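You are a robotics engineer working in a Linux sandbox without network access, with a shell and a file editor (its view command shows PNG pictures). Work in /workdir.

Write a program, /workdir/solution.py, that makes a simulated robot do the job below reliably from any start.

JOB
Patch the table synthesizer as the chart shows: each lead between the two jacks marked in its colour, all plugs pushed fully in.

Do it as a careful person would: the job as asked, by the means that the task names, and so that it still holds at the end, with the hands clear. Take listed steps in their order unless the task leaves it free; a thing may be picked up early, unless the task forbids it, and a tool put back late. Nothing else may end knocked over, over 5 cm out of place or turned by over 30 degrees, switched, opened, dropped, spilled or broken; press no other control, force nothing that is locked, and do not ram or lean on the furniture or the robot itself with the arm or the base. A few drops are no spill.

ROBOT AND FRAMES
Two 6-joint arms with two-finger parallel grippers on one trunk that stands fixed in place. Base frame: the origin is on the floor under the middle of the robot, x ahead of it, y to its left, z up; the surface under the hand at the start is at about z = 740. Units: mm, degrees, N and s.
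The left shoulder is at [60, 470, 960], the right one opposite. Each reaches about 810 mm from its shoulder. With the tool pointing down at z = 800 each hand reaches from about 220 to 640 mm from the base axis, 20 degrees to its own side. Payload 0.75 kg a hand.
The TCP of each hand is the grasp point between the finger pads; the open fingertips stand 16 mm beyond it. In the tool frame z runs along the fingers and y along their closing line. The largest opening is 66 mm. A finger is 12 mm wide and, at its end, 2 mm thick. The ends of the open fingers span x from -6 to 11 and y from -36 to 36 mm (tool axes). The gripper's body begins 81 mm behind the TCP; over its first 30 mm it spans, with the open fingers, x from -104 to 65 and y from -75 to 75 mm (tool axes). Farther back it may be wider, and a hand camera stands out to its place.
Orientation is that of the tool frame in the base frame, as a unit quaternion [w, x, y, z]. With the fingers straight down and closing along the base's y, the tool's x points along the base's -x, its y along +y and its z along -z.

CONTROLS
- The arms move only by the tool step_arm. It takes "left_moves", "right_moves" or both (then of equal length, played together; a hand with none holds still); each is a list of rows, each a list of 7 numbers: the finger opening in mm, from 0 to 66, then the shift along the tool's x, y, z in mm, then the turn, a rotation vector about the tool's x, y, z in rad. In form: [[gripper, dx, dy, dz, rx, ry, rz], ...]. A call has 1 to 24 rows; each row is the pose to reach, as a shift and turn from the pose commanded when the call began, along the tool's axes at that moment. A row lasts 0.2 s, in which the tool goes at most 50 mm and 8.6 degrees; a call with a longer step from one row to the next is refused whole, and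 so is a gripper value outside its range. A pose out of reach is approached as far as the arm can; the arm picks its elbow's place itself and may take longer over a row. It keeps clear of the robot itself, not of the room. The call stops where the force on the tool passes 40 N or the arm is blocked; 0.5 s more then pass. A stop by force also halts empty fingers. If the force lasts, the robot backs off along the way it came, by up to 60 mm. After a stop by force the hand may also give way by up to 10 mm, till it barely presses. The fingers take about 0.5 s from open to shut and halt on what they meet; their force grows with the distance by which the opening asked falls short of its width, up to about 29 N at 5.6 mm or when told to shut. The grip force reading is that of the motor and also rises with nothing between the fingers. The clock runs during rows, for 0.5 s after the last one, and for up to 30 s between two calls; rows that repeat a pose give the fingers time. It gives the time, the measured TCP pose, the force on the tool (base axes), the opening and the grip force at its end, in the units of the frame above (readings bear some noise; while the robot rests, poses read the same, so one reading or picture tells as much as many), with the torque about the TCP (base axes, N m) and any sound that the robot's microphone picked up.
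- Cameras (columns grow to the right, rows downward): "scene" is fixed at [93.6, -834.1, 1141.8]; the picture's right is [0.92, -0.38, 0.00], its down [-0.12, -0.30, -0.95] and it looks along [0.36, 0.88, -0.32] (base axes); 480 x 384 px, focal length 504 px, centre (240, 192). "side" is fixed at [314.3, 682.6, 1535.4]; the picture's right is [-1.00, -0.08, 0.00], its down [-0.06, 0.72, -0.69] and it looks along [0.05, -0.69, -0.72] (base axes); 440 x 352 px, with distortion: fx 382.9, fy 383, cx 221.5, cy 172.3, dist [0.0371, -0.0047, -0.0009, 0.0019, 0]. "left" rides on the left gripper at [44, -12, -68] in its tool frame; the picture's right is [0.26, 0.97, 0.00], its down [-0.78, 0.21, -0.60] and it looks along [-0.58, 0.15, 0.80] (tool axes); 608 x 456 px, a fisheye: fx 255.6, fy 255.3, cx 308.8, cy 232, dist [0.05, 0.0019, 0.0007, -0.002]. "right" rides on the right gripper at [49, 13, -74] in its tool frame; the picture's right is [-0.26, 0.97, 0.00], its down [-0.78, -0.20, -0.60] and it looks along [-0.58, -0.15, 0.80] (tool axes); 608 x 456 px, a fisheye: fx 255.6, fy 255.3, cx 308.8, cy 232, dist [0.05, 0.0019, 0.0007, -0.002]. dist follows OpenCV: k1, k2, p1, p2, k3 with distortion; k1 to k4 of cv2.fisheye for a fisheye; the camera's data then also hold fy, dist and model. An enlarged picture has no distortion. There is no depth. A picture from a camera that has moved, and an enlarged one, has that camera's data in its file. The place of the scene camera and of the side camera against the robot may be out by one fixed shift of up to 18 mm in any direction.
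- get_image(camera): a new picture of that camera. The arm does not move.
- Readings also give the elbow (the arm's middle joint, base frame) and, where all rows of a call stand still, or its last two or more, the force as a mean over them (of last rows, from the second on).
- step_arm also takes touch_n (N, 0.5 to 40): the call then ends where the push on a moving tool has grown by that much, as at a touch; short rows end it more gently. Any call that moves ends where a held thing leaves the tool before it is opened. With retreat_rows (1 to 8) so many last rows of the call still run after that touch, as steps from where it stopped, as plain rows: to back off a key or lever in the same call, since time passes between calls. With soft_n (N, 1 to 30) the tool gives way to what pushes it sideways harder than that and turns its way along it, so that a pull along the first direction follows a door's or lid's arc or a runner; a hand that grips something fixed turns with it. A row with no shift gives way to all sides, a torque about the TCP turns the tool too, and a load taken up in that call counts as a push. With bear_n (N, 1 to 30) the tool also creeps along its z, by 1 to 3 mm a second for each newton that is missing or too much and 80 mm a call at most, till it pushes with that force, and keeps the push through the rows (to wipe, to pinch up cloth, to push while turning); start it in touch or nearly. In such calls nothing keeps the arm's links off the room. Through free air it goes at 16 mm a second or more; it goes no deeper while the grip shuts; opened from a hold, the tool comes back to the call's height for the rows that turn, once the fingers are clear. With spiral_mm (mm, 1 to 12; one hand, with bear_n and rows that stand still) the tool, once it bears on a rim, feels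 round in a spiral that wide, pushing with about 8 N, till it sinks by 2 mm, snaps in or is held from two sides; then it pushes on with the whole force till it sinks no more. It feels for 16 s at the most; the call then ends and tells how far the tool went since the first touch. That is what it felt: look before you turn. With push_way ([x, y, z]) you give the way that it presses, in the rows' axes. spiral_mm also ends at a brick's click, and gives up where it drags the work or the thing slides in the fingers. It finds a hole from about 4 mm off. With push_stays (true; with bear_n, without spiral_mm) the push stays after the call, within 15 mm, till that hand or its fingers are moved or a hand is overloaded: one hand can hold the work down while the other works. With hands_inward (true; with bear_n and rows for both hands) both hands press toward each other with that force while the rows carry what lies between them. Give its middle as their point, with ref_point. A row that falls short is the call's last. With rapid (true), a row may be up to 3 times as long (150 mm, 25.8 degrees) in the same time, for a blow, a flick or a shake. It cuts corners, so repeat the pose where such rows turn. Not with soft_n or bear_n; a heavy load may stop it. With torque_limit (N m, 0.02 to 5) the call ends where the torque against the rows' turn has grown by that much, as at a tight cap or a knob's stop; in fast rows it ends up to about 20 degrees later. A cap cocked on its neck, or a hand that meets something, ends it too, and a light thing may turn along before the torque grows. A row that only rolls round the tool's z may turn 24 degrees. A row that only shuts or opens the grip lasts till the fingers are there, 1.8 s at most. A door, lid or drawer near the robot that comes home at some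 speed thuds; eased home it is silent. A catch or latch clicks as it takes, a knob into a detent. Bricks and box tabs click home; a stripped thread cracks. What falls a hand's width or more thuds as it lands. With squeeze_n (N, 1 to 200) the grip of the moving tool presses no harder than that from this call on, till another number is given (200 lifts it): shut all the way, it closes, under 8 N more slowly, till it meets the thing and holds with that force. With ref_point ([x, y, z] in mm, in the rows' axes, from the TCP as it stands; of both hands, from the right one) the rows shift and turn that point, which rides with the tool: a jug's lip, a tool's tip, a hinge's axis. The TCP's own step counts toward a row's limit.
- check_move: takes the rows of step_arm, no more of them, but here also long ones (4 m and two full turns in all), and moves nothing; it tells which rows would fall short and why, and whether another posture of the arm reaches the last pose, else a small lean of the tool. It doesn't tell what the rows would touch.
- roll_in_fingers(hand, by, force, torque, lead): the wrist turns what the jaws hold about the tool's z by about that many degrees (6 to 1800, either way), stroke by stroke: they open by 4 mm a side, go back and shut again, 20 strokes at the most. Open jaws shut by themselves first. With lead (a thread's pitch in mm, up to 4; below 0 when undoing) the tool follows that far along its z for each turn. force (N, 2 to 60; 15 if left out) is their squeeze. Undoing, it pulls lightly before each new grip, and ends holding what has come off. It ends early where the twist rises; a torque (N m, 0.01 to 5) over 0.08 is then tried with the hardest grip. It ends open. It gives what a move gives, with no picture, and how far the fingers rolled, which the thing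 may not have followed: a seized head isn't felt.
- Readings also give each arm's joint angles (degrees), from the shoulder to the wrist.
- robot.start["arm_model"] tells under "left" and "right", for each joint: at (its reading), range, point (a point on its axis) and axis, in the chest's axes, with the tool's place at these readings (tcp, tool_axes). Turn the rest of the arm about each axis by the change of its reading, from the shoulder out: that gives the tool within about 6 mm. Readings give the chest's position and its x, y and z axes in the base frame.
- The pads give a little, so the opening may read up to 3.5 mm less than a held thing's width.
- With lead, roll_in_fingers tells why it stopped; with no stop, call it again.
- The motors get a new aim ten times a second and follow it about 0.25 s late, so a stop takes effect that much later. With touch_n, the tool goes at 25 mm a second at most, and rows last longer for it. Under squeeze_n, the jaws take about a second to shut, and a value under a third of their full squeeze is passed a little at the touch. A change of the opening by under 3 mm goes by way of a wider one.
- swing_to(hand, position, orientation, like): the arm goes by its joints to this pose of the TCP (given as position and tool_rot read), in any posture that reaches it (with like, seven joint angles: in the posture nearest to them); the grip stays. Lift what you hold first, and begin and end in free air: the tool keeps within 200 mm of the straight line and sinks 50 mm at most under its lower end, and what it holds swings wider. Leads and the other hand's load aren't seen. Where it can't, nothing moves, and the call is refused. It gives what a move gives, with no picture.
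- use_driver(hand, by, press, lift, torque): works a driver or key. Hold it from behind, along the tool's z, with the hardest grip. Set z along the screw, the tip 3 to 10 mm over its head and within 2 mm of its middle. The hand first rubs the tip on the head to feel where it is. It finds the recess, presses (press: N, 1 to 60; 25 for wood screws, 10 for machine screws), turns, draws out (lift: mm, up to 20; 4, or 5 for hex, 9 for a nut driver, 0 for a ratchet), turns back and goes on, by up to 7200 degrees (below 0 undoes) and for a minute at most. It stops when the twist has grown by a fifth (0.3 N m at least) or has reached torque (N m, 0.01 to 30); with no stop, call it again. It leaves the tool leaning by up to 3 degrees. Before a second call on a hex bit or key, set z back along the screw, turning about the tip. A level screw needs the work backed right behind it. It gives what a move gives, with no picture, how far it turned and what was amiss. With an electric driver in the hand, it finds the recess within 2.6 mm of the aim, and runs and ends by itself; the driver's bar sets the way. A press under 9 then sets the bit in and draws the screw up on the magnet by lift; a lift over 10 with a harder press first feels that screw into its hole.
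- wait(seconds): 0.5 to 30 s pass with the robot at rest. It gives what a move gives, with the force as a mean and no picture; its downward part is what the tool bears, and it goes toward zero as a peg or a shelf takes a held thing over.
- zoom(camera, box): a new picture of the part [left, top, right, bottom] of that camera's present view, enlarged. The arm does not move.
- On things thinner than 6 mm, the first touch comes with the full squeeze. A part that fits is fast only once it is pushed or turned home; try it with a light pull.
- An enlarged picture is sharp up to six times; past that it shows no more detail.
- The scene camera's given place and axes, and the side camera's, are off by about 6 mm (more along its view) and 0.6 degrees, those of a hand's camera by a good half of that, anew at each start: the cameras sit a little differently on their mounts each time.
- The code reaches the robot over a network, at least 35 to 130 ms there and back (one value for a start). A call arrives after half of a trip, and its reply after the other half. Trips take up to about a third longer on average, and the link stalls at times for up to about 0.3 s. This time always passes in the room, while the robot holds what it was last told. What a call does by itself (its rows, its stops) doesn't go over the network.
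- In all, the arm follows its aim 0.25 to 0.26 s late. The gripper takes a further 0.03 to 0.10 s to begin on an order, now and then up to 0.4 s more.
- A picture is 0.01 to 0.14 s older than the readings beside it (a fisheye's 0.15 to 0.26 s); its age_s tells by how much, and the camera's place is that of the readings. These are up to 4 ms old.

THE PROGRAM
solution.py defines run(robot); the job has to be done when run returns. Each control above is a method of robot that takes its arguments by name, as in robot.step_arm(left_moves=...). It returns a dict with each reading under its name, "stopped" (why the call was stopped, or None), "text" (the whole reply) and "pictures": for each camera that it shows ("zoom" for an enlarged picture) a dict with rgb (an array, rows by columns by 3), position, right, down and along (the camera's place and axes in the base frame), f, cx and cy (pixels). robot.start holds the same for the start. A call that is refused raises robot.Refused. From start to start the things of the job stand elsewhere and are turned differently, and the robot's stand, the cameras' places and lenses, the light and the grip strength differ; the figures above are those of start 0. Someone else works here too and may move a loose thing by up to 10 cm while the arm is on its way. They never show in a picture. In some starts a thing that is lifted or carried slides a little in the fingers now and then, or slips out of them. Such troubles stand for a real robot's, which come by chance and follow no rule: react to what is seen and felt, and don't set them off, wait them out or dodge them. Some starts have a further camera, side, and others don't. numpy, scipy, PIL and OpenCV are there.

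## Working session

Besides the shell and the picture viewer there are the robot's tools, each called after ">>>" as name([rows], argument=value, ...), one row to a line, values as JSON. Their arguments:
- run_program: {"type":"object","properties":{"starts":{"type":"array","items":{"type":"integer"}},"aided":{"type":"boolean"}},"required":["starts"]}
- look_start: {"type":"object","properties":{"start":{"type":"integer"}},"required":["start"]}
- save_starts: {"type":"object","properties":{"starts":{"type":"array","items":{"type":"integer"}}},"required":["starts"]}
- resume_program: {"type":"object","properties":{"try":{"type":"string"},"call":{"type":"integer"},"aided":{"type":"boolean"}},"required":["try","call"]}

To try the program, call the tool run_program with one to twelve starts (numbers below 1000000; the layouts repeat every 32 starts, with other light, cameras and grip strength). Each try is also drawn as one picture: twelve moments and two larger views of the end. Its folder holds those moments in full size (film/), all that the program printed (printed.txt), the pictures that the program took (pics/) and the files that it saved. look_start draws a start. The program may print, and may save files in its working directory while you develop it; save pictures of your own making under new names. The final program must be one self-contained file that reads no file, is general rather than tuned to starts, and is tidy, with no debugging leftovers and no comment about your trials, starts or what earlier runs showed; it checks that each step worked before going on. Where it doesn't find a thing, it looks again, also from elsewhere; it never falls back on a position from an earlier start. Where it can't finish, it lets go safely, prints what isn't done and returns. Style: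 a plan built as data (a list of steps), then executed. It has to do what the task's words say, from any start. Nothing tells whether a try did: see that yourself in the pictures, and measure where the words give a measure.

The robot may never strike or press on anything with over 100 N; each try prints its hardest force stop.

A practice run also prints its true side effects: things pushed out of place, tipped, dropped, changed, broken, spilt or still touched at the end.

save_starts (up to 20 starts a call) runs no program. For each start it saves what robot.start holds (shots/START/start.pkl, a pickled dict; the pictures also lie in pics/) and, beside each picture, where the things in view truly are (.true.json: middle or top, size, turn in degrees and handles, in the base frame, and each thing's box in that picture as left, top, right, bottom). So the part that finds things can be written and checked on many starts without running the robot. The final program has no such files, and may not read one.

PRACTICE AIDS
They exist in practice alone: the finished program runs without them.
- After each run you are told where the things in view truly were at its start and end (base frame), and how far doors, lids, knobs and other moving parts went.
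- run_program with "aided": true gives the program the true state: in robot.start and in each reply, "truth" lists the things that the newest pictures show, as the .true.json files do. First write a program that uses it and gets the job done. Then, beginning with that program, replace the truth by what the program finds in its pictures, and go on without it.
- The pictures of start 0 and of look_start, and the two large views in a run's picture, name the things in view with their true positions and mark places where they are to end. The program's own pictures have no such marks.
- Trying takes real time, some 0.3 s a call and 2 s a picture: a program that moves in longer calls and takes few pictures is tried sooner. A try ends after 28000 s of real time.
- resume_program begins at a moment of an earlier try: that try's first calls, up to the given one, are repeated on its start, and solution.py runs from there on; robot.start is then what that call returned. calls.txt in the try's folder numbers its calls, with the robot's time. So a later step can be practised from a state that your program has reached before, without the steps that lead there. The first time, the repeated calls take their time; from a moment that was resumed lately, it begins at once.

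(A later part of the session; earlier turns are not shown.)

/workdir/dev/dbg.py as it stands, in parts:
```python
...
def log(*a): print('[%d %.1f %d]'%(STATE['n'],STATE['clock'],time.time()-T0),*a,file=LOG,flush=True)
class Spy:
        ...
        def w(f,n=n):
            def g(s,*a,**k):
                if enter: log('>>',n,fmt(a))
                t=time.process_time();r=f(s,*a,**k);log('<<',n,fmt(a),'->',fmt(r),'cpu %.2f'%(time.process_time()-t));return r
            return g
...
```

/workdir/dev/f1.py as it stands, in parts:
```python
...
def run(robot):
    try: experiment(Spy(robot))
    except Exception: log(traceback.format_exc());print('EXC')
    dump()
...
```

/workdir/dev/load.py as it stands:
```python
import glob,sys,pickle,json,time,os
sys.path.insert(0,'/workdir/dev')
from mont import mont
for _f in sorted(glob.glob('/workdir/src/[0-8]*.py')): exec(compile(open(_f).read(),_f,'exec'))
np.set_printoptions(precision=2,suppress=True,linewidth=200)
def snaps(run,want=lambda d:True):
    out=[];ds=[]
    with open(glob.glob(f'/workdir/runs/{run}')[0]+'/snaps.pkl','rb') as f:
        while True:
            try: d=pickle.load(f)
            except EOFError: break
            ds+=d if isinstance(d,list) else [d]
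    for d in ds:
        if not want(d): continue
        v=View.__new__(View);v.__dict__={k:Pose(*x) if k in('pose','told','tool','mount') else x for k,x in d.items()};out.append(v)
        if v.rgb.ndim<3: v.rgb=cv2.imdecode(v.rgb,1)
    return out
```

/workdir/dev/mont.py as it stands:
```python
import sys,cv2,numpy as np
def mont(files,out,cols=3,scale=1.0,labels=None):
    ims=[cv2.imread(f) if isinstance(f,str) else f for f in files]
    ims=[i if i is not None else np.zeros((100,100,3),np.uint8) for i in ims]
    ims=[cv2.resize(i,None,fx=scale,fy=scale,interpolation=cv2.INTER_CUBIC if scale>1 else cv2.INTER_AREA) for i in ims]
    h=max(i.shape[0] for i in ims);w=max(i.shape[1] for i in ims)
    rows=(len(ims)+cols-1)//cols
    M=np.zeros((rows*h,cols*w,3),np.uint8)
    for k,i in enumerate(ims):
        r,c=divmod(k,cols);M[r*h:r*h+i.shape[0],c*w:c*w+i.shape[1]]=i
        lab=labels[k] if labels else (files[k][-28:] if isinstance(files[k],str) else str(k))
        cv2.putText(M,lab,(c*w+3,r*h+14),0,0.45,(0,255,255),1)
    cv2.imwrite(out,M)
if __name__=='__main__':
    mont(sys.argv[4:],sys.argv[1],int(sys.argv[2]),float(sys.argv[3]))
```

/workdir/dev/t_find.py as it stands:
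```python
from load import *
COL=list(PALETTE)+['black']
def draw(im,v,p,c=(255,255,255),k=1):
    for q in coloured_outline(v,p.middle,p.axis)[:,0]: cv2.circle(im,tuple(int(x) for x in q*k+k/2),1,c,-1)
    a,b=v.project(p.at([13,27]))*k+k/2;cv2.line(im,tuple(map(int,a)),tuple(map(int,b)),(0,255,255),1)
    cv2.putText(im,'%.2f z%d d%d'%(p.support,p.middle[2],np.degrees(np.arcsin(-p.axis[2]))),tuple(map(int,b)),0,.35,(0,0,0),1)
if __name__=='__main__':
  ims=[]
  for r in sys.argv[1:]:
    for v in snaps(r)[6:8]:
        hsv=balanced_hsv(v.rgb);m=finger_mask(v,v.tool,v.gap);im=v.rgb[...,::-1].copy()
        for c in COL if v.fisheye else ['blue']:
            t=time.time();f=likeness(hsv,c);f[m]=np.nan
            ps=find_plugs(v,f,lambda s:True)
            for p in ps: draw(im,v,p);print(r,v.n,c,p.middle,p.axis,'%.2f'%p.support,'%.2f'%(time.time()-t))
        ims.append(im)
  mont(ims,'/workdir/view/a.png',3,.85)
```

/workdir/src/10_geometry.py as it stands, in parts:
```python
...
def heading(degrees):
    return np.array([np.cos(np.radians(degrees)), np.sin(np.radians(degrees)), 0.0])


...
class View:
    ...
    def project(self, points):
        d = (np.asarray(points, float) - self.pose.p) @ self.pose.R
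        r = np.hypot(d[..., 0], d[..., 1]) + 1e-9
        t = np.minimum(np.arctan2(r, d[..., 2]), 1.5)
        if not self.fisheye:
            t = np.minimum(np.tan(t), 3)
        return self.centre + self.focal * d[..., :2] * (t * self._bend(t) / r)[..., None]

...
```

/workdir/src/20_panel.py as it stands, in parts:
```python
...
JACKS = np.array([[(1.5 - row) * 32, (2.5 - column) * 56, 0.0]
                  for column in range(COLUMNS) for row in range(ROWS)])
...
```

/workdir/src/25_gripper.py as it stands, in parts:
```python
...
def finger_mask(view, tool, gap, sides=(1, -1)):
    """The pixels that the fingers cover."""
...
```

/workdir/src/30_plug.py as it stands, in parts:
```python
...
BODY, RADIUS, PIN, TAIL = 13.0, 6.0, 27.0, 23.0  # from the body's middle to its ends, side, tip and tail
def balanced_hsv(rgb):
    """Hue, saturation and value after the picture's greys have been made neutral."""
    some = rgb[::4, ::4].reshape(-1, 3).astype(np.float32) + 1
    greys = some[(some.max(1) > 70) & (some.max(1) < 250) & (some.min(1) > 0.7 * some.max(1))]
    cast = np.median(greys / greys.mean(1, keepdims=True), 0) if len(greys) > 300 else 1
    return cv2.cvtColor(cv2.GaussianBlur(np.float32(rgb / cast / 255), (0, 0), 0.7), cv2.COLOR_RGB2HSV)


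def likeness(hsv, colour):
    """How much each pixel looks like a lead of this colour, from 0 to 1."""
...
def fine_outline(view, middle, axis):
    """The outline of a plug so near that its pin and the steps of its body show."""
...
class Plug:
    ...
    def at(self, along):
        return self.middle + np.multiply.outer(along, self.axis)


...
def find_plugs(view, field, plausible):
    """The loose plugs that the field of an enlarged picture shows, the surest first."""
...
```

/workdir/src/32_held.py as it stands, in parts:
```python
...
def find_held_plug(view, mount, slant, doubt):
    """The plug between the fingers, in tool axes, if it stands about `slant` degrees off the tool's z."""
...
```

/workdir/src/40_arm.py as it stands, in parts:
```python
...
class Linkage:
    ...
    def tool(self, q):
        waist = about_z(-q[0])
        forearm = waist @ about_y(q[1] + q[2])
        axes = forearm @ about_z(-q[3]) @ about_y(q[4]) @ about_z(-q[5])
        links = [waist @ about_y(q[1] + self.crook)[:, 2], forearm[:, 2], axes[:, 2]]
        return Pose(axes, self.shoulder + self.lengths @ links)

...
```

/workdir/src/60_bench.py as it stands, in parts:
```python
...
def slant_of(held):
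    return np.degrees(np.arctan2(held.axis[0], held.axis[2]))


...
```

```bash
cd /workdir && sed 's/ lag \[[^]]*\]//; s/  */ /g' runs/012_start2/log.txt | cut -c1-190 | sed -n '1,130p'
```

```text
[0 0.0 0] >> find_panel [l]
[1 2.4 1] r move [-113.9 -448.8 188.1] err [-1.1 0.6 4.6] [ 0.5 -0.6 0. ] F [3.3, 1.0, 0.5] gap 66.0 0.1 ease 50 {'rest': 1}
[2 4.4 3] l move [-69.9 44.4 193.2] err [-0.3 0.6 0. ] [0.3 0.4 0.1] F [0.1, -1.3, 1.6] gap 50.1 0.0 ease 42 {'rest': 1, 'opening': 50}
[3 4.4 5] l bearings True [6.4 8.6 5.3] [-3.89 4.82 -1.11] (24, np.float64(8.7))
[3 4.4 5] << find_panel [l] -> None cpu 0.32
[4 6.0 6] l move [-42. 43. 146.] err [-2.1 0. -2.4] [ 0.1 0.3 -0.2] F [-2.3, 5.2, -1.0] gap 50.1 0.0 ease 35 {'rest': 1}
[5 6.0 8] l bearings True [-0.5 -0.5 -0.7] [-0.31 -0.05 -0.11] (24, np.float64(2.6))
[6 6.0 9] << find_fingertips [] -> True cpu 0.04
[7 9.1 11] l move [ 17.9 57.6 110.6] err [ 1.1 -0.4 -1.6] [-0.2 0.3 0.2] F [-5.8, 6.9, -1.3] gap 50.1 0.0 ease 20 {'rest': 1}
[8 9.1 13] l bearings True [-0.1 -1.2 0.1] [-0.02 -0.05 0.18] (13, np.float64(1.6))
[9 12.7 15] l move [-14.3 76.4 98.6] err [-1. -0.5 -4.4] [ 0.2 0.2 -0.1] F [2.1, -2.8, -0.5] gap 50.1 0.1 ease 27 {'rest': 1}
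[10 12.7 18] l bearings True [ 0.2 -0.1 -0. ] [ 0.06 -0.04 -0.11] (12, np.float64(1.6))
[11 15.6 20] l move [-22.8 52.1 63.6] err [0.8 0.6 0.4] [-0.1 -0.3 0.3] F [3.1, -5.1, -1.5] gap 50.1 0.0 ease 16 {'rest': 1}
[12 15.6 21] l bearings True [ 0.6 -0.3 -0. ] [-0.11 -0.06 0.07] (23, np.float64(4.9))
[12 15.6 21] seen 0.5753566 [ 48.71 -13.78 -76.38] [434.43 -8.72 795.35 0.06]
[13 17.9 23] l move [ 40.4 58. 239.6] err [ 0.1 -0.6 -1.6] [-0.3 0.2 -0.1] F [-3.6, 5.1, -1.5] gap 66.0 0.0 ease 41 {'rest': 1, 'opening': 66}
[14 17.9 25] l bearings False [0. 0. 0.] [0. 0. 0.] False
[15 17.9 26] >> find_panel [r]
[16 21.6 29] l move [-67.5 463. 186.3] err [3.1 0.2 2.7] [-1. -0.7 0.1] F [4.6, 0.5, -0.5] gap 66.0 0.0 ease 50 {'rest': 1}
[17 24.8 32] r move [-66.8 -41.7 186.4] err [ 1.8 2.2 -6.7] [-0.8 0.1 -0.3] F [-3.9, -5.2, -1.7] gap 50.1 0.1 ease 46 {'rest': 1, 'opening': 50}
[18 24.8 34] r bearings True [-20. -4.1 2.4] [-2.58 -2.64 -0.89] (24, np.float64(5.0))
[18 24.8 34] << find_panel [r] -> None cpu 0.20
[19 26.7 35] r move [-37.7 -46.1 143.9] err [ 0.2 -0.6 -3.8] [-0.4 0.2 0. ] F [-4.4, -3.8, -0.1] gap 50.1 0.1 ease 37 {'rest': 1}
[20 26.7 37] r bearings True [ 0.2 -0.7 0. ] [-0.08 -0.14 -0.12] (24, np.float64(1.4))
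[21 26.7 38] << find_fingertips [] -> True cpu 0.04
[22 29.9 41] r move [ 19.7 -60.6 104.3] err [ 0.1 -2.4 -3. ] [-0.2 0.4 0. ] F [-3.6, -2.7, 0.0] gap 50.1 0.0 ease 11 {'rest': 1}
[23 29.9 42] r bearings True [ 0.2 -0. 1.1] [0.23 0.12 0.18] (12, np.float64(1.5))
[24 34.1 45] r move [-13.3 -79.8 94.3] err [-0.4 0.5 -4.4] [-0. 0.3 0.3] F [5.1, 6.8, 0.4] gap 50.1 0.1 ease 28 {'rest': 1}
[25 34.1 47] r bearings True [ 0.3 -0.4 -0.2] [-0.09 -0.17 0.04] (12, np.float64(1.2))
[26 36.8 49] r move [ -7. -48.3 61.4] err [ 0.2 -1.9 -1.3] [-0.1 0.2 -0.3] F [4.2, 5.4, -1.7] gap 50.1 0.1 ease 20 {'rest': 1}
[27 36.8 51] r bearings True [ 0.9 0.1 -0.2] [-0.06 -0.07 -0.06] (20, np.float64(2.4))
[27 36.8 51] seen 0.58968043 [ 49.95 16.02 -81.18] [448.44 2.29 795.81 0.09]
[28 39.1 52] r move [ 44. -57.3 238.8] err [-1. 2.7 -0.2] [-0.1 0. -0. ] F [0.1, 0.4, -2.9] gap 66.0 0.0 ease 32 {'rest': 1, 'opening': 66}
[29 39.1 54] r bearings False [0. 0. 0.] [0. 0. 0.] False
[30 39.1 55] >> plug_in [red]
[30 39.1 55] >> search [red, r]
[31 43.6 58] r move [ 33.3 -293.4 137.1] err [-0.7 -1.3 1.1] [0.8 0.1 0. ] F [-0.3, 1.0, 1.7] gap 66.0 0.0 ease 43 {'rest': 1, 'opening': 66}
[33 43.6 61] << plugs_near [r, [ -29.32 -262.95 -49.5 ], red] -> [Plug([ -27.5 -266.5 -46.9] [-0.25 0.96 -0.12] th-115 s0.98), Plug([ 8.7 -254. -48.6] [-0.3 0.95 -0.12] th-112 s0.72)] cpu 0.
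[33 43.6 61] << grasp [l, Plug([ -27.5 -266.5 -46.9] [-0.25 0.96 -0.12] th-115 s0.98)] -> [inf, None] cpu 0.03
[33 43.6 61] << grasp [r, Plug([ -27.5 -266.5 -46.9] [-0.25 0.96 -0.12] th-115 s0.98)] -> [2.5, Pose([ -26. -271. -36.] z[ 0. 0. -1.])] cpu 0.04
[33 43.6 61] << grasp [l, Plug([ 8.7 -254. -48.6] [-0.3 0.95 -0.12] th-112 s0.72)] -> [inf, None] cpu 0.03
[33 43.6 61] << grasp [r, Plug([ 8.7 -254. -48.6] [-0.3 0.95 -0.12] th-112 s0.72)] -> [2.5, Pose([ 10. -258. -38.] z[ 0. 0. -1.])] cpu 0.03
[33 43.6 61] << search [red, r] -> [r, Plug([ -27.5 -266.5 -46.9] [-0.25 0.96 -0.12] th-115 s0.98)] cpu 0.47
[33 43.6 61] >> pick [r, Plug([ -27.5 -266.5 -46.9] [-0.25 0.96 -0.12] th-115 s0.98), red]
[33 43.6 61] << grasp [r, Plug([ -27.5 -266.5 -46.9] [-0.25 0.96 -0.12] th-115 s0.98)] -> [2.5, Pose([ -26. -271. -36.] z[ 0. 0. -1.])] cpu 0.04
[34 46.9 63] r move [ -24.7 -265.7 -14.8] err [2.5 2.1 0.6] [0.1 0. 0. ] F [1.2, 0.8, 2.1] gap 32.1 0.1 ease 34 {'rest': 1, 'opening': 32}
[35 46.9 64] << plugs_near [r, [ -27.54 -266.47 -46.93], red] -> [Plug([ -28.3 -265.2 -50. ] [-0.21 0.98 0.02] th-84 s0.95), Plug([ 8.3 -252.7 -50.4] [-0.28 0.96 0.03] th-83 s0.59)] cpu 0.18
[35 46.9 64] << grasp [r, Plug([ -28.3 -265.2 -50. ] [-0.21 0.98 0.02] th-84 s0.95)] -> [2.5, Pose([ -27. -269. -39.] z[ 0. 0. -1.])] cpu 0.02
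[36 48.3 65] r move [ -27.1 -264.7 -31.1] err [1. 1.8 0.9] [0.2 0.2 0.4] F [1.3, 0.6, 1.0] gap 21.0 0.1 ease 32 {'opening': 21, 'pace': 12}
[37 49.5 65] r move [ -27.4 -267.4 -49.6] err [ 0.6 -1. 0.3] [ 0.3 -0.1 -0.1] F [0.3, 0.6, 1.2] gap 21.0 0.1 ease 29 {'pace': 8, 'free': False}
[38 50.5 67] r move [ -28.1 -267.9 -50.8] err [0. 0. 0.] [0. 0. 0.] F [-1.2, 0.1, 2.5] gap 10.5 33.3 ease 29 {'opening': 0}
[39 51.5 68] r move [ -27.1 -267.6 -15.3] err [1. 0.3 0.5] [ 0.1 -0.1 -0.2] F [-1.1, -0.8, -2.9] gap 10.5 33.3 ease 34 {'pace': 20}
[39 51.5 68] << pick [r, Plug([ -27.5 -266.5 -46.9] [-0.25 0.96 -0.12] th-115 s0.98), red] -> 91.4 cpu 0.26
[39 51.5 68] >> turn_plug [r, red]
[39 51.5 68] << ledge [r, None] -> [ -71. -154. 0.] cpu 0.00
[40 54.9 74] r move [ -85.3 -155.3 35. ] err [-1.3 -1.3 0. ] [ 0. -0.2 -0. ] F [1.1, 0.6, 1.6] gap 10.5 32.8 ease 23 {'rest': 1, 'pace': 30}
[41 54.9 76] r bearings True [ 0.9 -0.3 0.2] [-0.1 -0.03 -0.14] (12, np.float64(1.4))
[42 56.0 77] r move [ -82.4 -155.4 11.8] err [ 0.6 -1.4 -0.2] [-0.1 -0.2 0.3] F [0.5, 0.2, 2.1] gap 11.1 5.6 ease 20 {'squeeze_n': 4, 'rest': 1}
[43 58.2 81] r move [ -79.6 -152.9 -21.5] err [-4.1 1.1 0.5] [-0.1 0.2 -0.1] F [-10.0, -6.0, 5.3] gap 11.7 3.3 ease 16 {'pace': 6, 'free': False}
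[44 59.2 82] r move [ -86.1 -154.6 -20.4] err [ 0.8 -0.5 -0.4] [-0.3 -0.3 -0.3] F [1.7, 3.9, -1.7] gap 10.5 33.1 ease 15 {'squeeze_n': 200, 'pace': 6}
[45 60.2 85] r move [ -90.9 -155. 50.7] err [ 0. -1. 0.7] [-0. -0.3 -0. ] F [0.4, -0.4, -2.8] gap 10.5 32.7 ease 25 
[45 60.2 85] << turn_plug [r, red] -> None cpu 0.07
[46 60.2 86] << held_plug [r, 40] -> Plug([ 6.5 -0. 8.7] [ 0.71 -0.01 0.7 ] th46 s0.61) cpu 0.21
[46 60.2 86] >> insert [r, Plug([ 6.5 -0. 8.7] [ 0.71 -0.01 0.7 ] th46 s0.61), 8]
[47 63.5 93] r move [51.9 29.3 64.5] err [ 0. 0.6 -8.3] [-0.9 0.6 0. ] F [-1.3, -3.8, 0.5] gap 10.5 32.9 ease 20 {'rest': 1, 'pace': 30}
[48 63.5 94] r bearings True [ 0.3 -0.2 -0. ] [-0.05 -0.01 0. ] (7, np.float64(0.4))
[49 64.8 97] r move [53.3 28.9 34.9] err [ 1.3 0.1 -2. ] [-0.3 -0.2 0.2] F [0.4, 1.6, 2.8] gap 10.5 32.8 ease 18 {'pace': 15, 'rest': 1}
[50 64.8 98] r bearings True [ 0.2 -0.4 0.2] [ 0.03 0.06 -0.04] (9, np.float64(0.9))
[51 64.8 100] << held_plug [r, 45.5] -> Plug([ 6.5 -0. 8.8] [ 0.71 -0.01 0.7 ] th45 s0.61) cpu 0.21
[52 66.1 102] r move [51.7 28.5 31.3] err [-0.3 -0.4 -0.6] [-0.2 0.1 -0.1] F [0.7, 1.3, 2.2] gap 10.5 32.5 ease 18 {'pace': 4}
[53 67.5 106] r move [51.3 28.8 25. ] err [-0.6 -0.1 3. ] [ 0.1 -0. 0.3] F [0.1, 0.2, 2.5] gap 10.5 32.7 ease 17 {'pace': 3, 'free': False}
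[54 68.5 108] r move [49.9 26.6 31.9] err [-1.9 -2.1 -4.9] [-0.6 0.6 -0. ] F [-0.3, -0.9, -2.8] gap 10.5 33.0 ease 18 {'pace': 15, 'rest': 1}
[55 68.5 110] r bearings True [ 0.2 -0.3 0.2] [ 0.11 -0.01 0.18] (9, np.float64(2.3))
[56 68.5 111] << held_plug [r, 45.4] -> Plug([6.5 0. 8.5] [0.69 0. 0.72] th44 s0.61) cpu 0.22
[57 69.7 113] r move [52.9 27.7 34.8] err [ 0.7 -1.2 3.2] [ 0.4 -0. 0.1] F [-4.0, -6.2, 0.7] gap 10.5 32.8 ease 18 {'pace': 4}
[58 71.3 117] r move [53.4 29.3 27.7] err [1.2 0.4 6. ] [ 0.1 -0.4 0. ] F [-5.9, -7.8, 5.5] gap 10.5 32.8 ease 17 {'pace': 3, 'free': False}
[59 72.3 120] r move [52. 28. 32.8] err [-0.2 -0.8 -3.8] [-0.5 0.2 -0.3] F [-0.1, -0.3, -2.8] gap 10.5 33.2 ease 17 {'pace': 15, 'rest': 1}
[60 72.3 121] r bearings True [ 0.2 -0.3 -0.1] [-0.04 0.01 0.08] (9, np.float64(0.8))
[61 72.3 123] << held_plug [r, 43.8] -> Plug([ 6.4 -0. 8.7] [ 0.71 -0. 0.71] th45 s0.61) cpu 0.22
[62 73.5 125] r move [51.2 29.3 29.2] err [-0.7 0.4 -2.5] [-0.1 0.2 0.1] F [4.8, 7.5, -2.4] gap 10.5 33.0 ease 17 {'pace': 4}
[63 74.7 128] r move [52.1 29.2 26.7] err [0.2 0.4 4.9] [ 0.1 -0.2 -0.1] F [-3.2, -3.1, 3.2] gap 10.5 33.4 ease 17 {'pace': 3, 'free': False}
[64 75.7 130] r move [52.3 28.4 35.1] err [ 0.4 -0.4 -1.7] [ 0. -0.2 -0. ] F [2.6, 3.4, -3.3] gap 10.5 33.2 ease 18 {'pace': 15, 'rest': 1}
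[65 75.7 131] r bearings True [ 0.1 -0.2 -0. ] [ 0.01 -0. 0.09] (9, np.float64(0.7))
[66 75.7 133] << held_plug [r, 45.1] -> Plug([6.5 0. 8.7] [ 0.69 -0. 0.72] th44 s0.61) cpu 0.22
[67 77.0 134] r move [51.8 29.6 35. ] err [-0.4 0.8 3.2] [ 0.1 -0.4 -0. ] F [-4.7, -5.6, -0.3] gap 10.5 33.0 ease 18 {'pace': 4}
[68 78.6 138] r move [52.8 30.1 26.9] err [0.6 1.3 5.1] [ 0.2 -0.4 -0.1] F [-3.3, -0.8, 5.5] gap 10.5 33.4 ease 17 {'pace': 3, 'free': False}
[69 79.6 140] r move [51.2 27.9 27.3] err [-0.7 -0.8 -9.4] [-0.5 0.6 -0.1] F [1.3, 2.7, -2.5] gap 10.5 33.3 ease 17 {'pace': 15, 'rest': 1}
[70 79.6 142] r bearings True [ 0.2 -0.2 -0.2] [ 0.07 -0.07 0.03] (9, np.float64(2.2))
[71 79.6 143] << held_plug [r, 43.6] -> Plug([6.6 0. 8.6] [ 0.66 -0.01 0.75] th41 s0.62) cpu 0.20
[72 81.0 146] r move [53.9 30.6 36.4] err [1.7 1.6 4.9] [ 0.6 -0.2 -0.1] F [-5.0, -6.6, 1.3] gap 10.5 32.8 ease 17 {'pace': 4}
[73 82.8 151] r move [52.6 28.8 25.6] err [ 0.4 -0.1 4. ] [ 0.3 -0.2 0. ] F [0.1, -0.8, 2.1] gap 10.5 33.4 ease 16 {'pace': 3, 'free': False}
[73 82.8 151] SETBACK the plug would not go in
[73 82.8 151] >> recover []
[74 84.0 154] r move [51.3 27.5 86.7] err [-1.3 -1.3 1.2] [-0.1 0.1 -0.2] F [-0.4, 0.1, -2.3] gap 10.5 32.8 ease 22 {'squeeze_n': 200}
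[75 86.2 159] r move [-106.7 -12.7 40.3] err [-0.7 0.9 0.2] [-0. -0.2 0.2] F [3.4, 6.2, -1.7] gap 10.5 32.9 ease 31 {'rest': 1, 'pace': 30}
[76 87.8 163] r move [-103.8 -14.2 -26.4] err [ 2.2 -0.5 3.4] [-0.1 -0.4 0.1] F [-0.1, -1.0, 0.6] gap 10.5 33.1 ease 25 {'pace': 15, 'free': False}
[77 88.8 165] r move [-103.3 -14.2 -26.8] err [0. 0. 0.] [0. 0. 0.] F [-0.1, -0.9, 0.9] gap 20.7 0.0 ease 25 {'opening': 21}
[78 90.4 167] r move [-111.3 -13.8 66.1] err [ 1.7 0.4 -1.3] [ 0.2 -0.4 -0.3] F [0.2, -0.9, -3.1] gap 20.7 0.3 ease 34 {'pace': 25}
[78 90.4 167] << recover [] -> None cpu 0.02
[79 90.4 168] >> plug_in [red]
[79 90.4 168] >> search [red, r]
[80 92.5 169] r move [ -65.1 -107. 146.3] err [ 1.6 -1.1 -0.3] [ 0.1 0.2 -0.1] F [1.4, 2.8, 1.6] gap 65.7 0.1 ease 43 {'rest': 1, 'opening': 66}
[81 92.5 171] r bearings True [-0.2 0.3 -0.3] [ 0.02 0.05 -0.01] (16, np.float64(1.2))
[82 92.5 173] << plugs_near [r, [-67.39 -67.51 -49.5 ], red] -> [Plug([-108.8 -26.7 -36.1] [-0.79 0.58 -0.18] th-103 s0.50)] cpu 0.15
[83 92.5 174] << plugs_near [r, [-103.68 -26.23 -49.5 ], red] -> [Plug([-107.9 -24.6 -45.4] [-0.82 0.57 -0.06] th-94 s0.95)] cpu 0.16
[83 92.5 174] << grasp [l, Plug([-107.9 -24.6 -45.4] [-0.82 0.57 -0.06] th-94 s0.95)] -> [3.0, Pose([-108. -27. -33.] z[ 0.28 0. -0.96])] cpu 0.04
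[83 92.5 174] << grasp [r, Plug([-107.9 -24.6 -45.4] [-0.82 0.57 -0.06] th-94 s0.95)] -> [3.0, Pose([-108. -27. -33.] z[ 0.28 0. -0.96])] cpu 0.04
[84 92.5 176] << plugs_near [r, [ 41.94 -180.3 6. ], red] -> [Plug([ 64.9 -193.7 -25.2] [ 0.51 -0.42 -0.75] th146 s0.60)] cpu 0.11
[84 92.5 176] << grasp [l, Plug([ 64.9 -193.7 -25.2] [ 0.51 -0.42 -0.75] th146 s0.60)] -> [inf, None] cpu 0.03
[84 92.5 176] << grasp [r, Plug([ 64.9 -193.7 -25.2] [ 0.51 -0.42 -0.75] th146 s0.60)] -> [5.8, Pose([ 61. -196. -16.] z[ 0.23 0.6 -0.77])] cpu 0.03
[84 92.5 176] << search [red, r] -> [r, Plug([-107.9 -24.6 -45.4] [-0.82 0.57 -0.06] th-94 s0.95)] cpu 0.72
[84 92.5 176] >> pick [r, Plug([-107.9 -24.6 -45.4] [-0.82 0.57 -0.06] th-94 s0.95), red]
[84 92.5 176] << grasp [r, Plug([-107.9 -24.6 -45.4] [-0.82 0.57 -0.06] th-94 s0.95)] -> [3.0, Pose([-108. -27. -33.] z[ 0.28 0. -0.96])] cpu 0.04
[85 96.7 179] r move [-114.8 -25.2 -10.4] err [0.9 0.1 3.3] [ 0.3 -0.5 0.5] F [0.4, 1.5, 0.9] gap 31.8 0.0 ease 31 {'rest': 1, 'opening': 32}
[86 96.7 180] << plugs_near [r, [-107.87 -24.59 -45.44], red] -> [Plug([-109.5 -22.1 -47.9] [-0.83 0.56 0.03] th-88 s0.90)] cpu 0.16
[86 96.7 181] << grasp [r, Plug([-109.5 -22.1 -47.9] [-0.83 0.56 0.03] th-88 s0.90)] -> [3.0, Pose([-109. -25. -35.] z[ 0.28 0. -0.96])] cpu 0.03
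[87 97.9 182] r move [-112.7 -22.3 -27.3] err [0.9 0.5 2. ] [ 0.3 0. -0.1] F [-2.4, -4.4, 2.3] gap 20.7 0.0 ease 29 {'opening': 21, 'pace': 12}
[88 99.2 183] r move [-108.3 -22.6 -43.2] err [0.4 0.3 3.4] [-0.1 -0. -0.1] F [-3.1, -4.5, 1.9] gap 20.7 0.0 ease 26 {'pace': 8, 'free': False}
[89 100.2 184] r move [-106.8 -21.2 -42.9] err [0. 0. 0.] [0. 0. 0.] F [-1.6, -1.5, 0.9] gap 10.5 33.3 ease 26 {'opening': 0}
[90 101.2 186] r move [-109.7 -21.6 -8.7] err [-0.2 -0.3 -0.4] [-0.2 -0.2 0.1] F [3.4, 3.6, -2.2] gap 10.5 33.2 ease 30 {'pace': 20}
[90 101.2 186] << pick [r, Plug([-107.9 -24.6 -45.4] [-0.82 0.57 -0.06] th-94 s0.95), red] -> 104.9 cpu 0.25
[90 101.2 186] >> turn_plug [r, red]
[90 101.2 186] << ledge [r, None] -> [-71. -28. 0.] cpu 0.00
[91 103.4 192] r move [-84.6 -28.3 35.2] err [-0.5 -0.3 0.3] [-0.2 0.2 -0.2] F [-1.6, -3.4, 0.9] gap 10.5 33.4 ease 34 {'rest': 1, 'pace': 30}
[92 103.4 194] r bearings True [ 0.2 -0.2 -0.2] [0.08 0.02 0. ] (8, np.float64(0.6))
[93 104.5 196] r move [-83. -27.4 15.5] err [-0. 0.6 3.5] [ 0.1 -0.2 0.3] F [-0.1, 1.2, 1.7] gap 11.4 6.0 ease 32 {'squeeze_n': 4, 'rest': 1}
[94 106.9 203] r move [-79.3 -25.7 -20.4] err [-3.7 2.3 1.6] [-0.1 0.2 0.1] F [-5.4, -5.3, 2.4] gap 11.7 3.7 ease 27 {'pace': 6, 'free': False}
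[95 107.9 206] r move [-87.8 -27.9 -20.5] err [-0.8 0.1 -0.5] [-0.1 0.2 -0.1] F [3.4, 5.4, -1.6] gap 10.5 32.5 ease 28 {'squeeze_n': 200, 'pace': 6}
[96 108.9 209] r move [-91.4 -28.2 48.7] err [-0.4 -0.2 -1.3] [-0. -0.1 -0.3] F [-0.8, -1.3, -2.9] gap 10.5 33.0 ease 36 
[96 108.9 209] << turn_plug [r, red] -> None cpu 0.06
```

```bash
cd /workdir && cat > dev/show.py <<'E'
# show.py run n1 n2 ... : pictures with overlays
from load import *
from t_find import draw
def render(v):
    im=np.ascontiguousarray(v.rgb[...,::-1])
    for J in JACKS:
        q=v.project(J+np.array([6.3*heading(a) for a in range(0,360,45)]+[[0,0,0]]))
        if not v.fisheye:
            for u in q: cv2.circle(im,tuple(int(round(x)) for x in u),1,(0,255,0),-1)
        else: cv2.circle(im,tuple(int(round(x)) for x in q[-1]),1,(0,255,0),-1)
    if v.by=='held_plug':
        p=find_held_plug(v,v.mount,42,12);w=copy.copy(v);w.pose=v.mount
        for q in fine_outline(w,p.middle,p.axis)[:,0]: cv2.circle(im,tuple(int(round(x)) for x in q),1,(255,255,0),-1)
        t=v.tool(p.at(PIN));cv2.drawMarker(im,tuple(int(x) for x in v.project(t*[1,1,0])),(255,0,255),0,8)
        cv2.putText(im,'tip %s th%.0f s%.2f'%(t.round(1),slant_of(p),p.support),(5,40),0,.6,(0,255,255),2)
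    if v.by=='plugs_near' and v.tag:
        f=likeness(balanced_hsv(v.rgb),v.tag);f[finger_mask(v,v.tool,v.gap)]=np.nan
        for p in find_plugs(v,f,lambda s:True): draw(im,v,p)
    return im
if __name__=='__main__':
    ims=[];labs=[];run=None
    for a in sys.argv[1:]:
        if 'start' in a: run=a;continue
        lo,hi=(list(map(int,a.split('-')))*2)[:2] if '-' in a else (int(a),)*2
        for v in snaps(run,lambda d:lo<=d['n']<=hi): ims.append(render(v));labs.append('%s %d %s %s'%(run[4:],v.n,v.by,v.tag))
    c=2 if len(ims)<=4 else 3 if len(ims)<=9 else 4
    mont(ims,'/workdir/view/a.png',c,{2:1,3:.75,4:.6}[c],labs)
E
cat > dev/lg.sh <<'E'
#!/bin/sh
# lg.sh run from to [grep]
awk -v a=$2 -v b=$3 '{n=substr($1,2)+0; if(n>=a&&n<=b||substr($1,1,1)!="[")print}' /workdir/runs/$1/log.txt | sed 's/ lag \[[^]]*\]//; s/  */ /g; s/\[ /[/g; s/ \]/]/g; s/np.float64//; s/ cpu .*//; s/^\[\([0-9]*\) [^]]*\]/\1/' | grep -E "${4:-.}" | cut -c1-${W:-170}
E
chmod +x dev/lg.sh; cd dev && python3 show.py 012_start2 51 56 61 71; for s in 2 14; do grep -n -B4 snap ../runs/012_start$s/log.txt | sed 's/  */ /g' | cut -c1-200; done
```

```text
422-[325 356.9 898] << held_plug [l, 43.1] -> Plug([ 6.1 0.1 12. ] [ 0.69 -0. 0.72] th44 s0.58) cpu 0.21
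423-[326 358.3 902] l move [ 17.4 139.5 34.3] err [-0.1 -0.3 0.5] [-0.1 0.1 0. ] F [-0.1, 0.4, 2.6] gap 10.8 31.1 lag [ 0.14 0.78 0.43 -0.3 -0.2 0.23] ease 18 {'pace': 4}
424-[327 359.7 906] l move [ 17.6 139.6 26.3] err [-0. -0.2 2.5] [ 0. -0.1 0. ] F [-1.7, -0.3, 4.8] gap 10.8 30.5 lag [ 0.08 1.03 0.42 -0.41 -0.43 0.49] ease 16 {'pace': 3, 'free': False}
425-[328 361.1 911] l move [ 18.3 139.5 20.5] err [ 0.7 -0.3 7.7] [ 0. -0.4 -0.2] F [-7.1, 4.9, 12.7] gap 10.8 30.5 lag [-0.18 1.7 0.35 -0.69 -0.6 1.22] ease 14 {'pace': 4, 'free': False}
426:[329 362.3 915] TEXT heard: snap
307-[233 240.7 589] << held_plug [l, 35.9] -> Plug([ 5.9 -0.2 11.2] [ 0.62 -0. 0.79] th38 s0.64) cpu 0.23
308-[234 242.2 592] l move [ 18.7 138.3 36.3] err [ 0.5 -1.6 3.3] [-0.1 -0. 0. ] F [0.6, -1.2, 1.9] gap 10.6 33.3 lag [ 0.09 0.93 0.66 -0.82 -0.4 0.83] ease 15 {'pace': 4}
309-[235 243.7 597] l move [ 18.3 139.9 25.3] err [0.1 0. 2.3] [-0.1 -0.1 -0.3] F [-1.4, 0.4, 4.9] gap 10.6 33.0 lag [-0.07 1.16 0.21 -0.12 -0.03 0.37] ease 14 {'pace': 3, 'free': False}
310-[236 245.1 601] l move [ 19.7 139.1 18.9] err [ 1.4 -0.8 6.9] [-0. -0.6 -0.3] F [-9.1, 11.9, 14.4] gap 10.6 32.7 lag [ 0.1 1.61 -0.36 -0.26 -0.53 0.87] ease 14 {'pace': 4, 'free': False}
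311:[237 246.2 604] TEXT heard: snap
```

View /workdir/view/a.png

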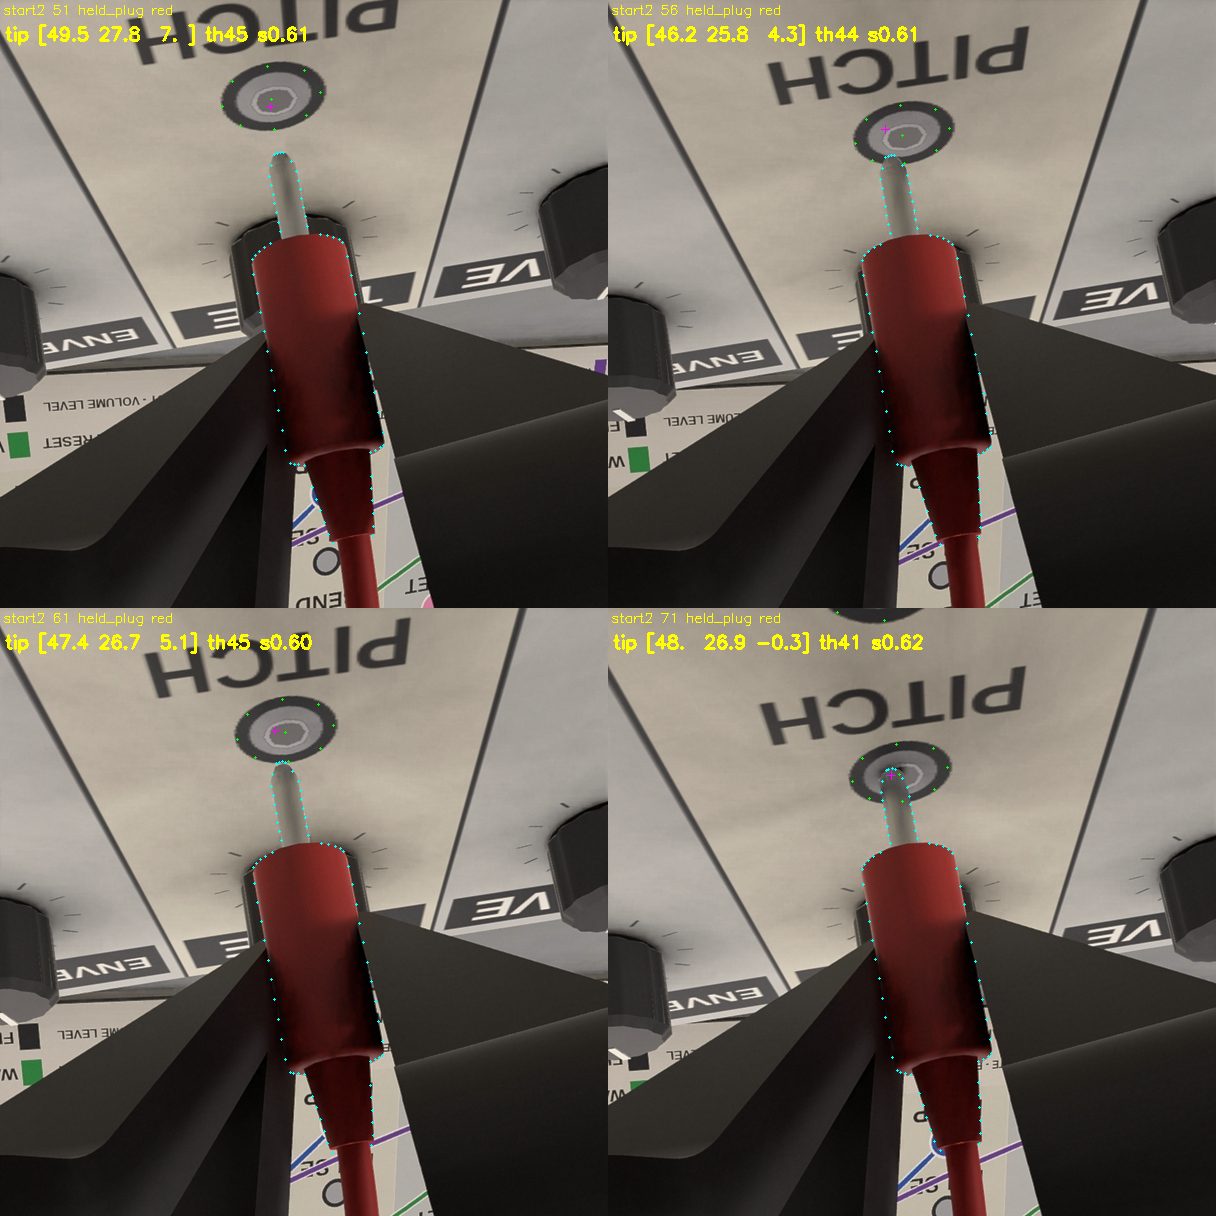

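```bash
cd /workdir && grep -h "'pace': 3, 'free'" runs/012_*/log.txt | sed 's/  */ /g; s/\[ /[/g' | sed 's/.*\] \([lr]\) move/\1/; s/ gap.*ease/ ease/; s/{.*//' | awk '{print}' | sed 's/err //' | python3 -c "
import sys,re,numpy as np
R=[]
for l in sys.stdin:
    a=[list(map(float,x.split())) for x in re.findall(r'\[([^\]]*)\]',l)]
    R.append((np.hypot(*a[1][:2]),a[1][2]-6,a[3][2]))
R=np.array(sorted(R))
print(len(R));print(' '.join('%.1f:%.1f'%(r[0],r[1]) for r in R))
"; grep -h "'pace': 4}\|'pace': 15, 'rest'" runs/012_start2/log.txt | sed 's/  */ /g; s/\[ /[/g; s/ F .*lag/ lag/' | cut -c1-170 | head -24
```

```text
[49 64.8 97] r move [53.3 28.9 34.9] err [1.3 0.1 -2. ] [-0.3 -0.2 0.2] lag [0.1 0.49 0.59 -0.03 -0.17 -0.23] ease 18 {'pace': 15, 'rest': 1}
[52 66.1 102] r move [51.7 28.5 31.3] err [-0.3 -0.4 -0.6] [-0.2 0.1 -0.1] lag [-0.12 0.7 0.43 0.19 -0.35 -0.17] ease 18 {'pace': 4}
[54 68.5 108] r move [49.9 26.6 31.9] err [-1.9 -2.1 -4.9] [-0.6 0.6 -0. ] lag [-0.13 -1.36 -0.59 0.12 0.04 -0.15] ease 18 {'pace': 15, 'rest': 1}
[57 69.7 113] r move [52.9 27.7 34.8] err [0.7 -1.2 3.2] [0.4 -0. 0.1] lag [0. 1.15 -0.77 -0.02 0.5 0.02] ease 18 {'pace': 4}
[59 72.3 120] r move [52. 28. 32.8] err [-0.2 -0.8 -3.8] [-0.5 0.2 -0.3] lag [-0.1 -1.6 -0.12 -0.19 -0.14 0.14] ease 17 {'pace': 15, 'rest': 1}
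[62 73.5 125] r move [51.2 29.3 29.2] err [-0.7 0.4 -2.5] [-0.1 0.2 0.1] lag [-0.11 -1.41 0.41 0.18 -0.14 -0.11] ease 17 {'pace': 4}
[64 75.7 130] r move [52.3 28.4 35.1] err [0.4 -0.4 -1.7] [0. -0.2 -0. ] lag [0.13 -1.33 -0.51 -0.53 0.37 0.51] ease 18 {'pace': 15, 'rest': 1}
[67 77.0 134] r move [51.8 29.6 35. ] err [-0.4 0.8 3.2] [0.1 -0.4 -0. ] lag [0.24 0.93 -0.45 -0.46 0.14 0.4 ] ease 18 {'pace': 4}
[69 79.6 140] r move [51.2 27.9 27.3] err [-0.7 -0.8 -9.4] [-0.5 0.6 -0.1] lag [0.13 -1.87 0.56 0. 0.17 0.09] ease 17 {'pace': 15, 'rest': 1}
[72 81.0 146] r move [53.9 30.6 36.4] err [1.7 1.6 4.9] [0.6 -0.2 -0.1] lag [0.1 0.83 -0.01 0.06 0.16 -0.01] ease 17 {'pace': 4}
[100 113.3 224] r move [46. 28.3 38.3] err [-0.9 0.6 -2.4] [0.2 0.3 0.3] lag [0.12 0.73 0.17 0.39 0.08 -0.26] ease 13 {'pace': 15, 'rest': 1}
[103 114.5 231] r move [46.7 26.6 35. ] err [0.6 -1. -1.1] [-0.4 0.2 -0.3] lag [-0.17 -1.51 0.8 0.1 -0.64 -0.11] ease 13 {'pace': 4}
[107 119.8 247] r move [46.7 27.6 37.6] err [0.7 -0. -3.5] [-0.1 0.2 0.1] lag [-0.2 -1.59 -0.1 -0.01 0.19 -0.11] ease 13 {'pace': 15, 'rest': 1}
[110 121.2 255] r move [45.8 27.4 33.8] err [-0.8 -0.3 -2. ] [-0.5 0.2 0. ] lag [-0.09 -1.46 0.61 0.15 -0.54 -0.23] ease 14 {'pace': 4}
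[112 123.4 262] r move [47.4 27.6 39.1] err [0.8 -0.1 -1.8] [-0.2 0.3 -0.1] lag [-0.19 -1.6 0.16 0.05 -0.15 -0.13] ease 15 {'pace': 15, 'rest': 1}
[115 124.7 269] r move [47.2 27.8 35. ] err [0.6 0. -0.9] [0.2 -0. -0. ] lag [-0.19 -1.28 0.3 0.14 0.03 -0.03] ease 15 {'pace': 4}
[117 127.1 276] r move [46.1 29.4 41.7] err [-0.5 1.7 0.7] [-0.1 -0.1 0.1] lag [-0.03 -1.41 0.01 -0.15 -0.05 0.06] ease 15 {'pace': 15, 'rest': 1}
[120 128.6 284] r move [46. 28.8 36.1] err [-0.7 1. 0.1] [0.2 -0. 0.2] lag [0.17 0.83 0.23 0.22 0.02 -0.16] ease 15 {'pace': 4}
[122 131.0 292] r move [44.9 24.6 40. ] err [-1.7 -3.1 -1. ] [-0.3 0.2 -0.2] lag [0.12 -0.84 -1.25 -0.27 0.37 0.33] ease 16 {'pace': 15, 'rest': 1}
[125 132.5 299] r move [44.5 28.1 37.7] err [-1.7 0.4 1.7] [0.1 0.1 -0.2] lag [-0.05 0.96 0.2 0.16 -0.28 0.08] ease 16 {'pace': 4}
[152 165.4 379] r move [50.4 30. 37.8] err [-0. 1.4 0.3] [0.2 0.2 -0.1] lag [0.16 0.55 0.87 0.45 -0.48 -0.26] ease 16 {'pace': 15, 'rest': 1}
[155 166.9 386] r move [50.5 28.9 32.4] err [0.2 0.4 -0.1] [-0.3 0.3 -0.2] lag [0.16 0.48 0.98 0.38 -0.76 -0.37] ease 15 {'pace': 4}
[159 172.4 404] r move [49.7 27.9 29.6] err [-0.6 -0.7 -7.9] [-0.1 0.3 -0. ] lag [0.11 -1.63 -0.57 -0.18 0.58 0.35] ease 16 {'pace': 15, 'rest': 1}
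[162 173.7 411] r move [49.7 29.7 34.3] err [-0.6 1. 2. ] [0.4 -0.2 0.2] lag [-0.11 1.02 -0.73 -0.17 0.57 0.21] ease 15 {'pace': 4}Traceback (most recent call last):
  File "<string>", line 5, in <module>
    a=[list(map(float,x.split())) for x in re.findall(r'\[([^\]]*)\]',l)]
       ~~~~^^^^^^^^^^^^^^^^^^^^^^
ValueError: could not convert string to float: '-3.5,'
```

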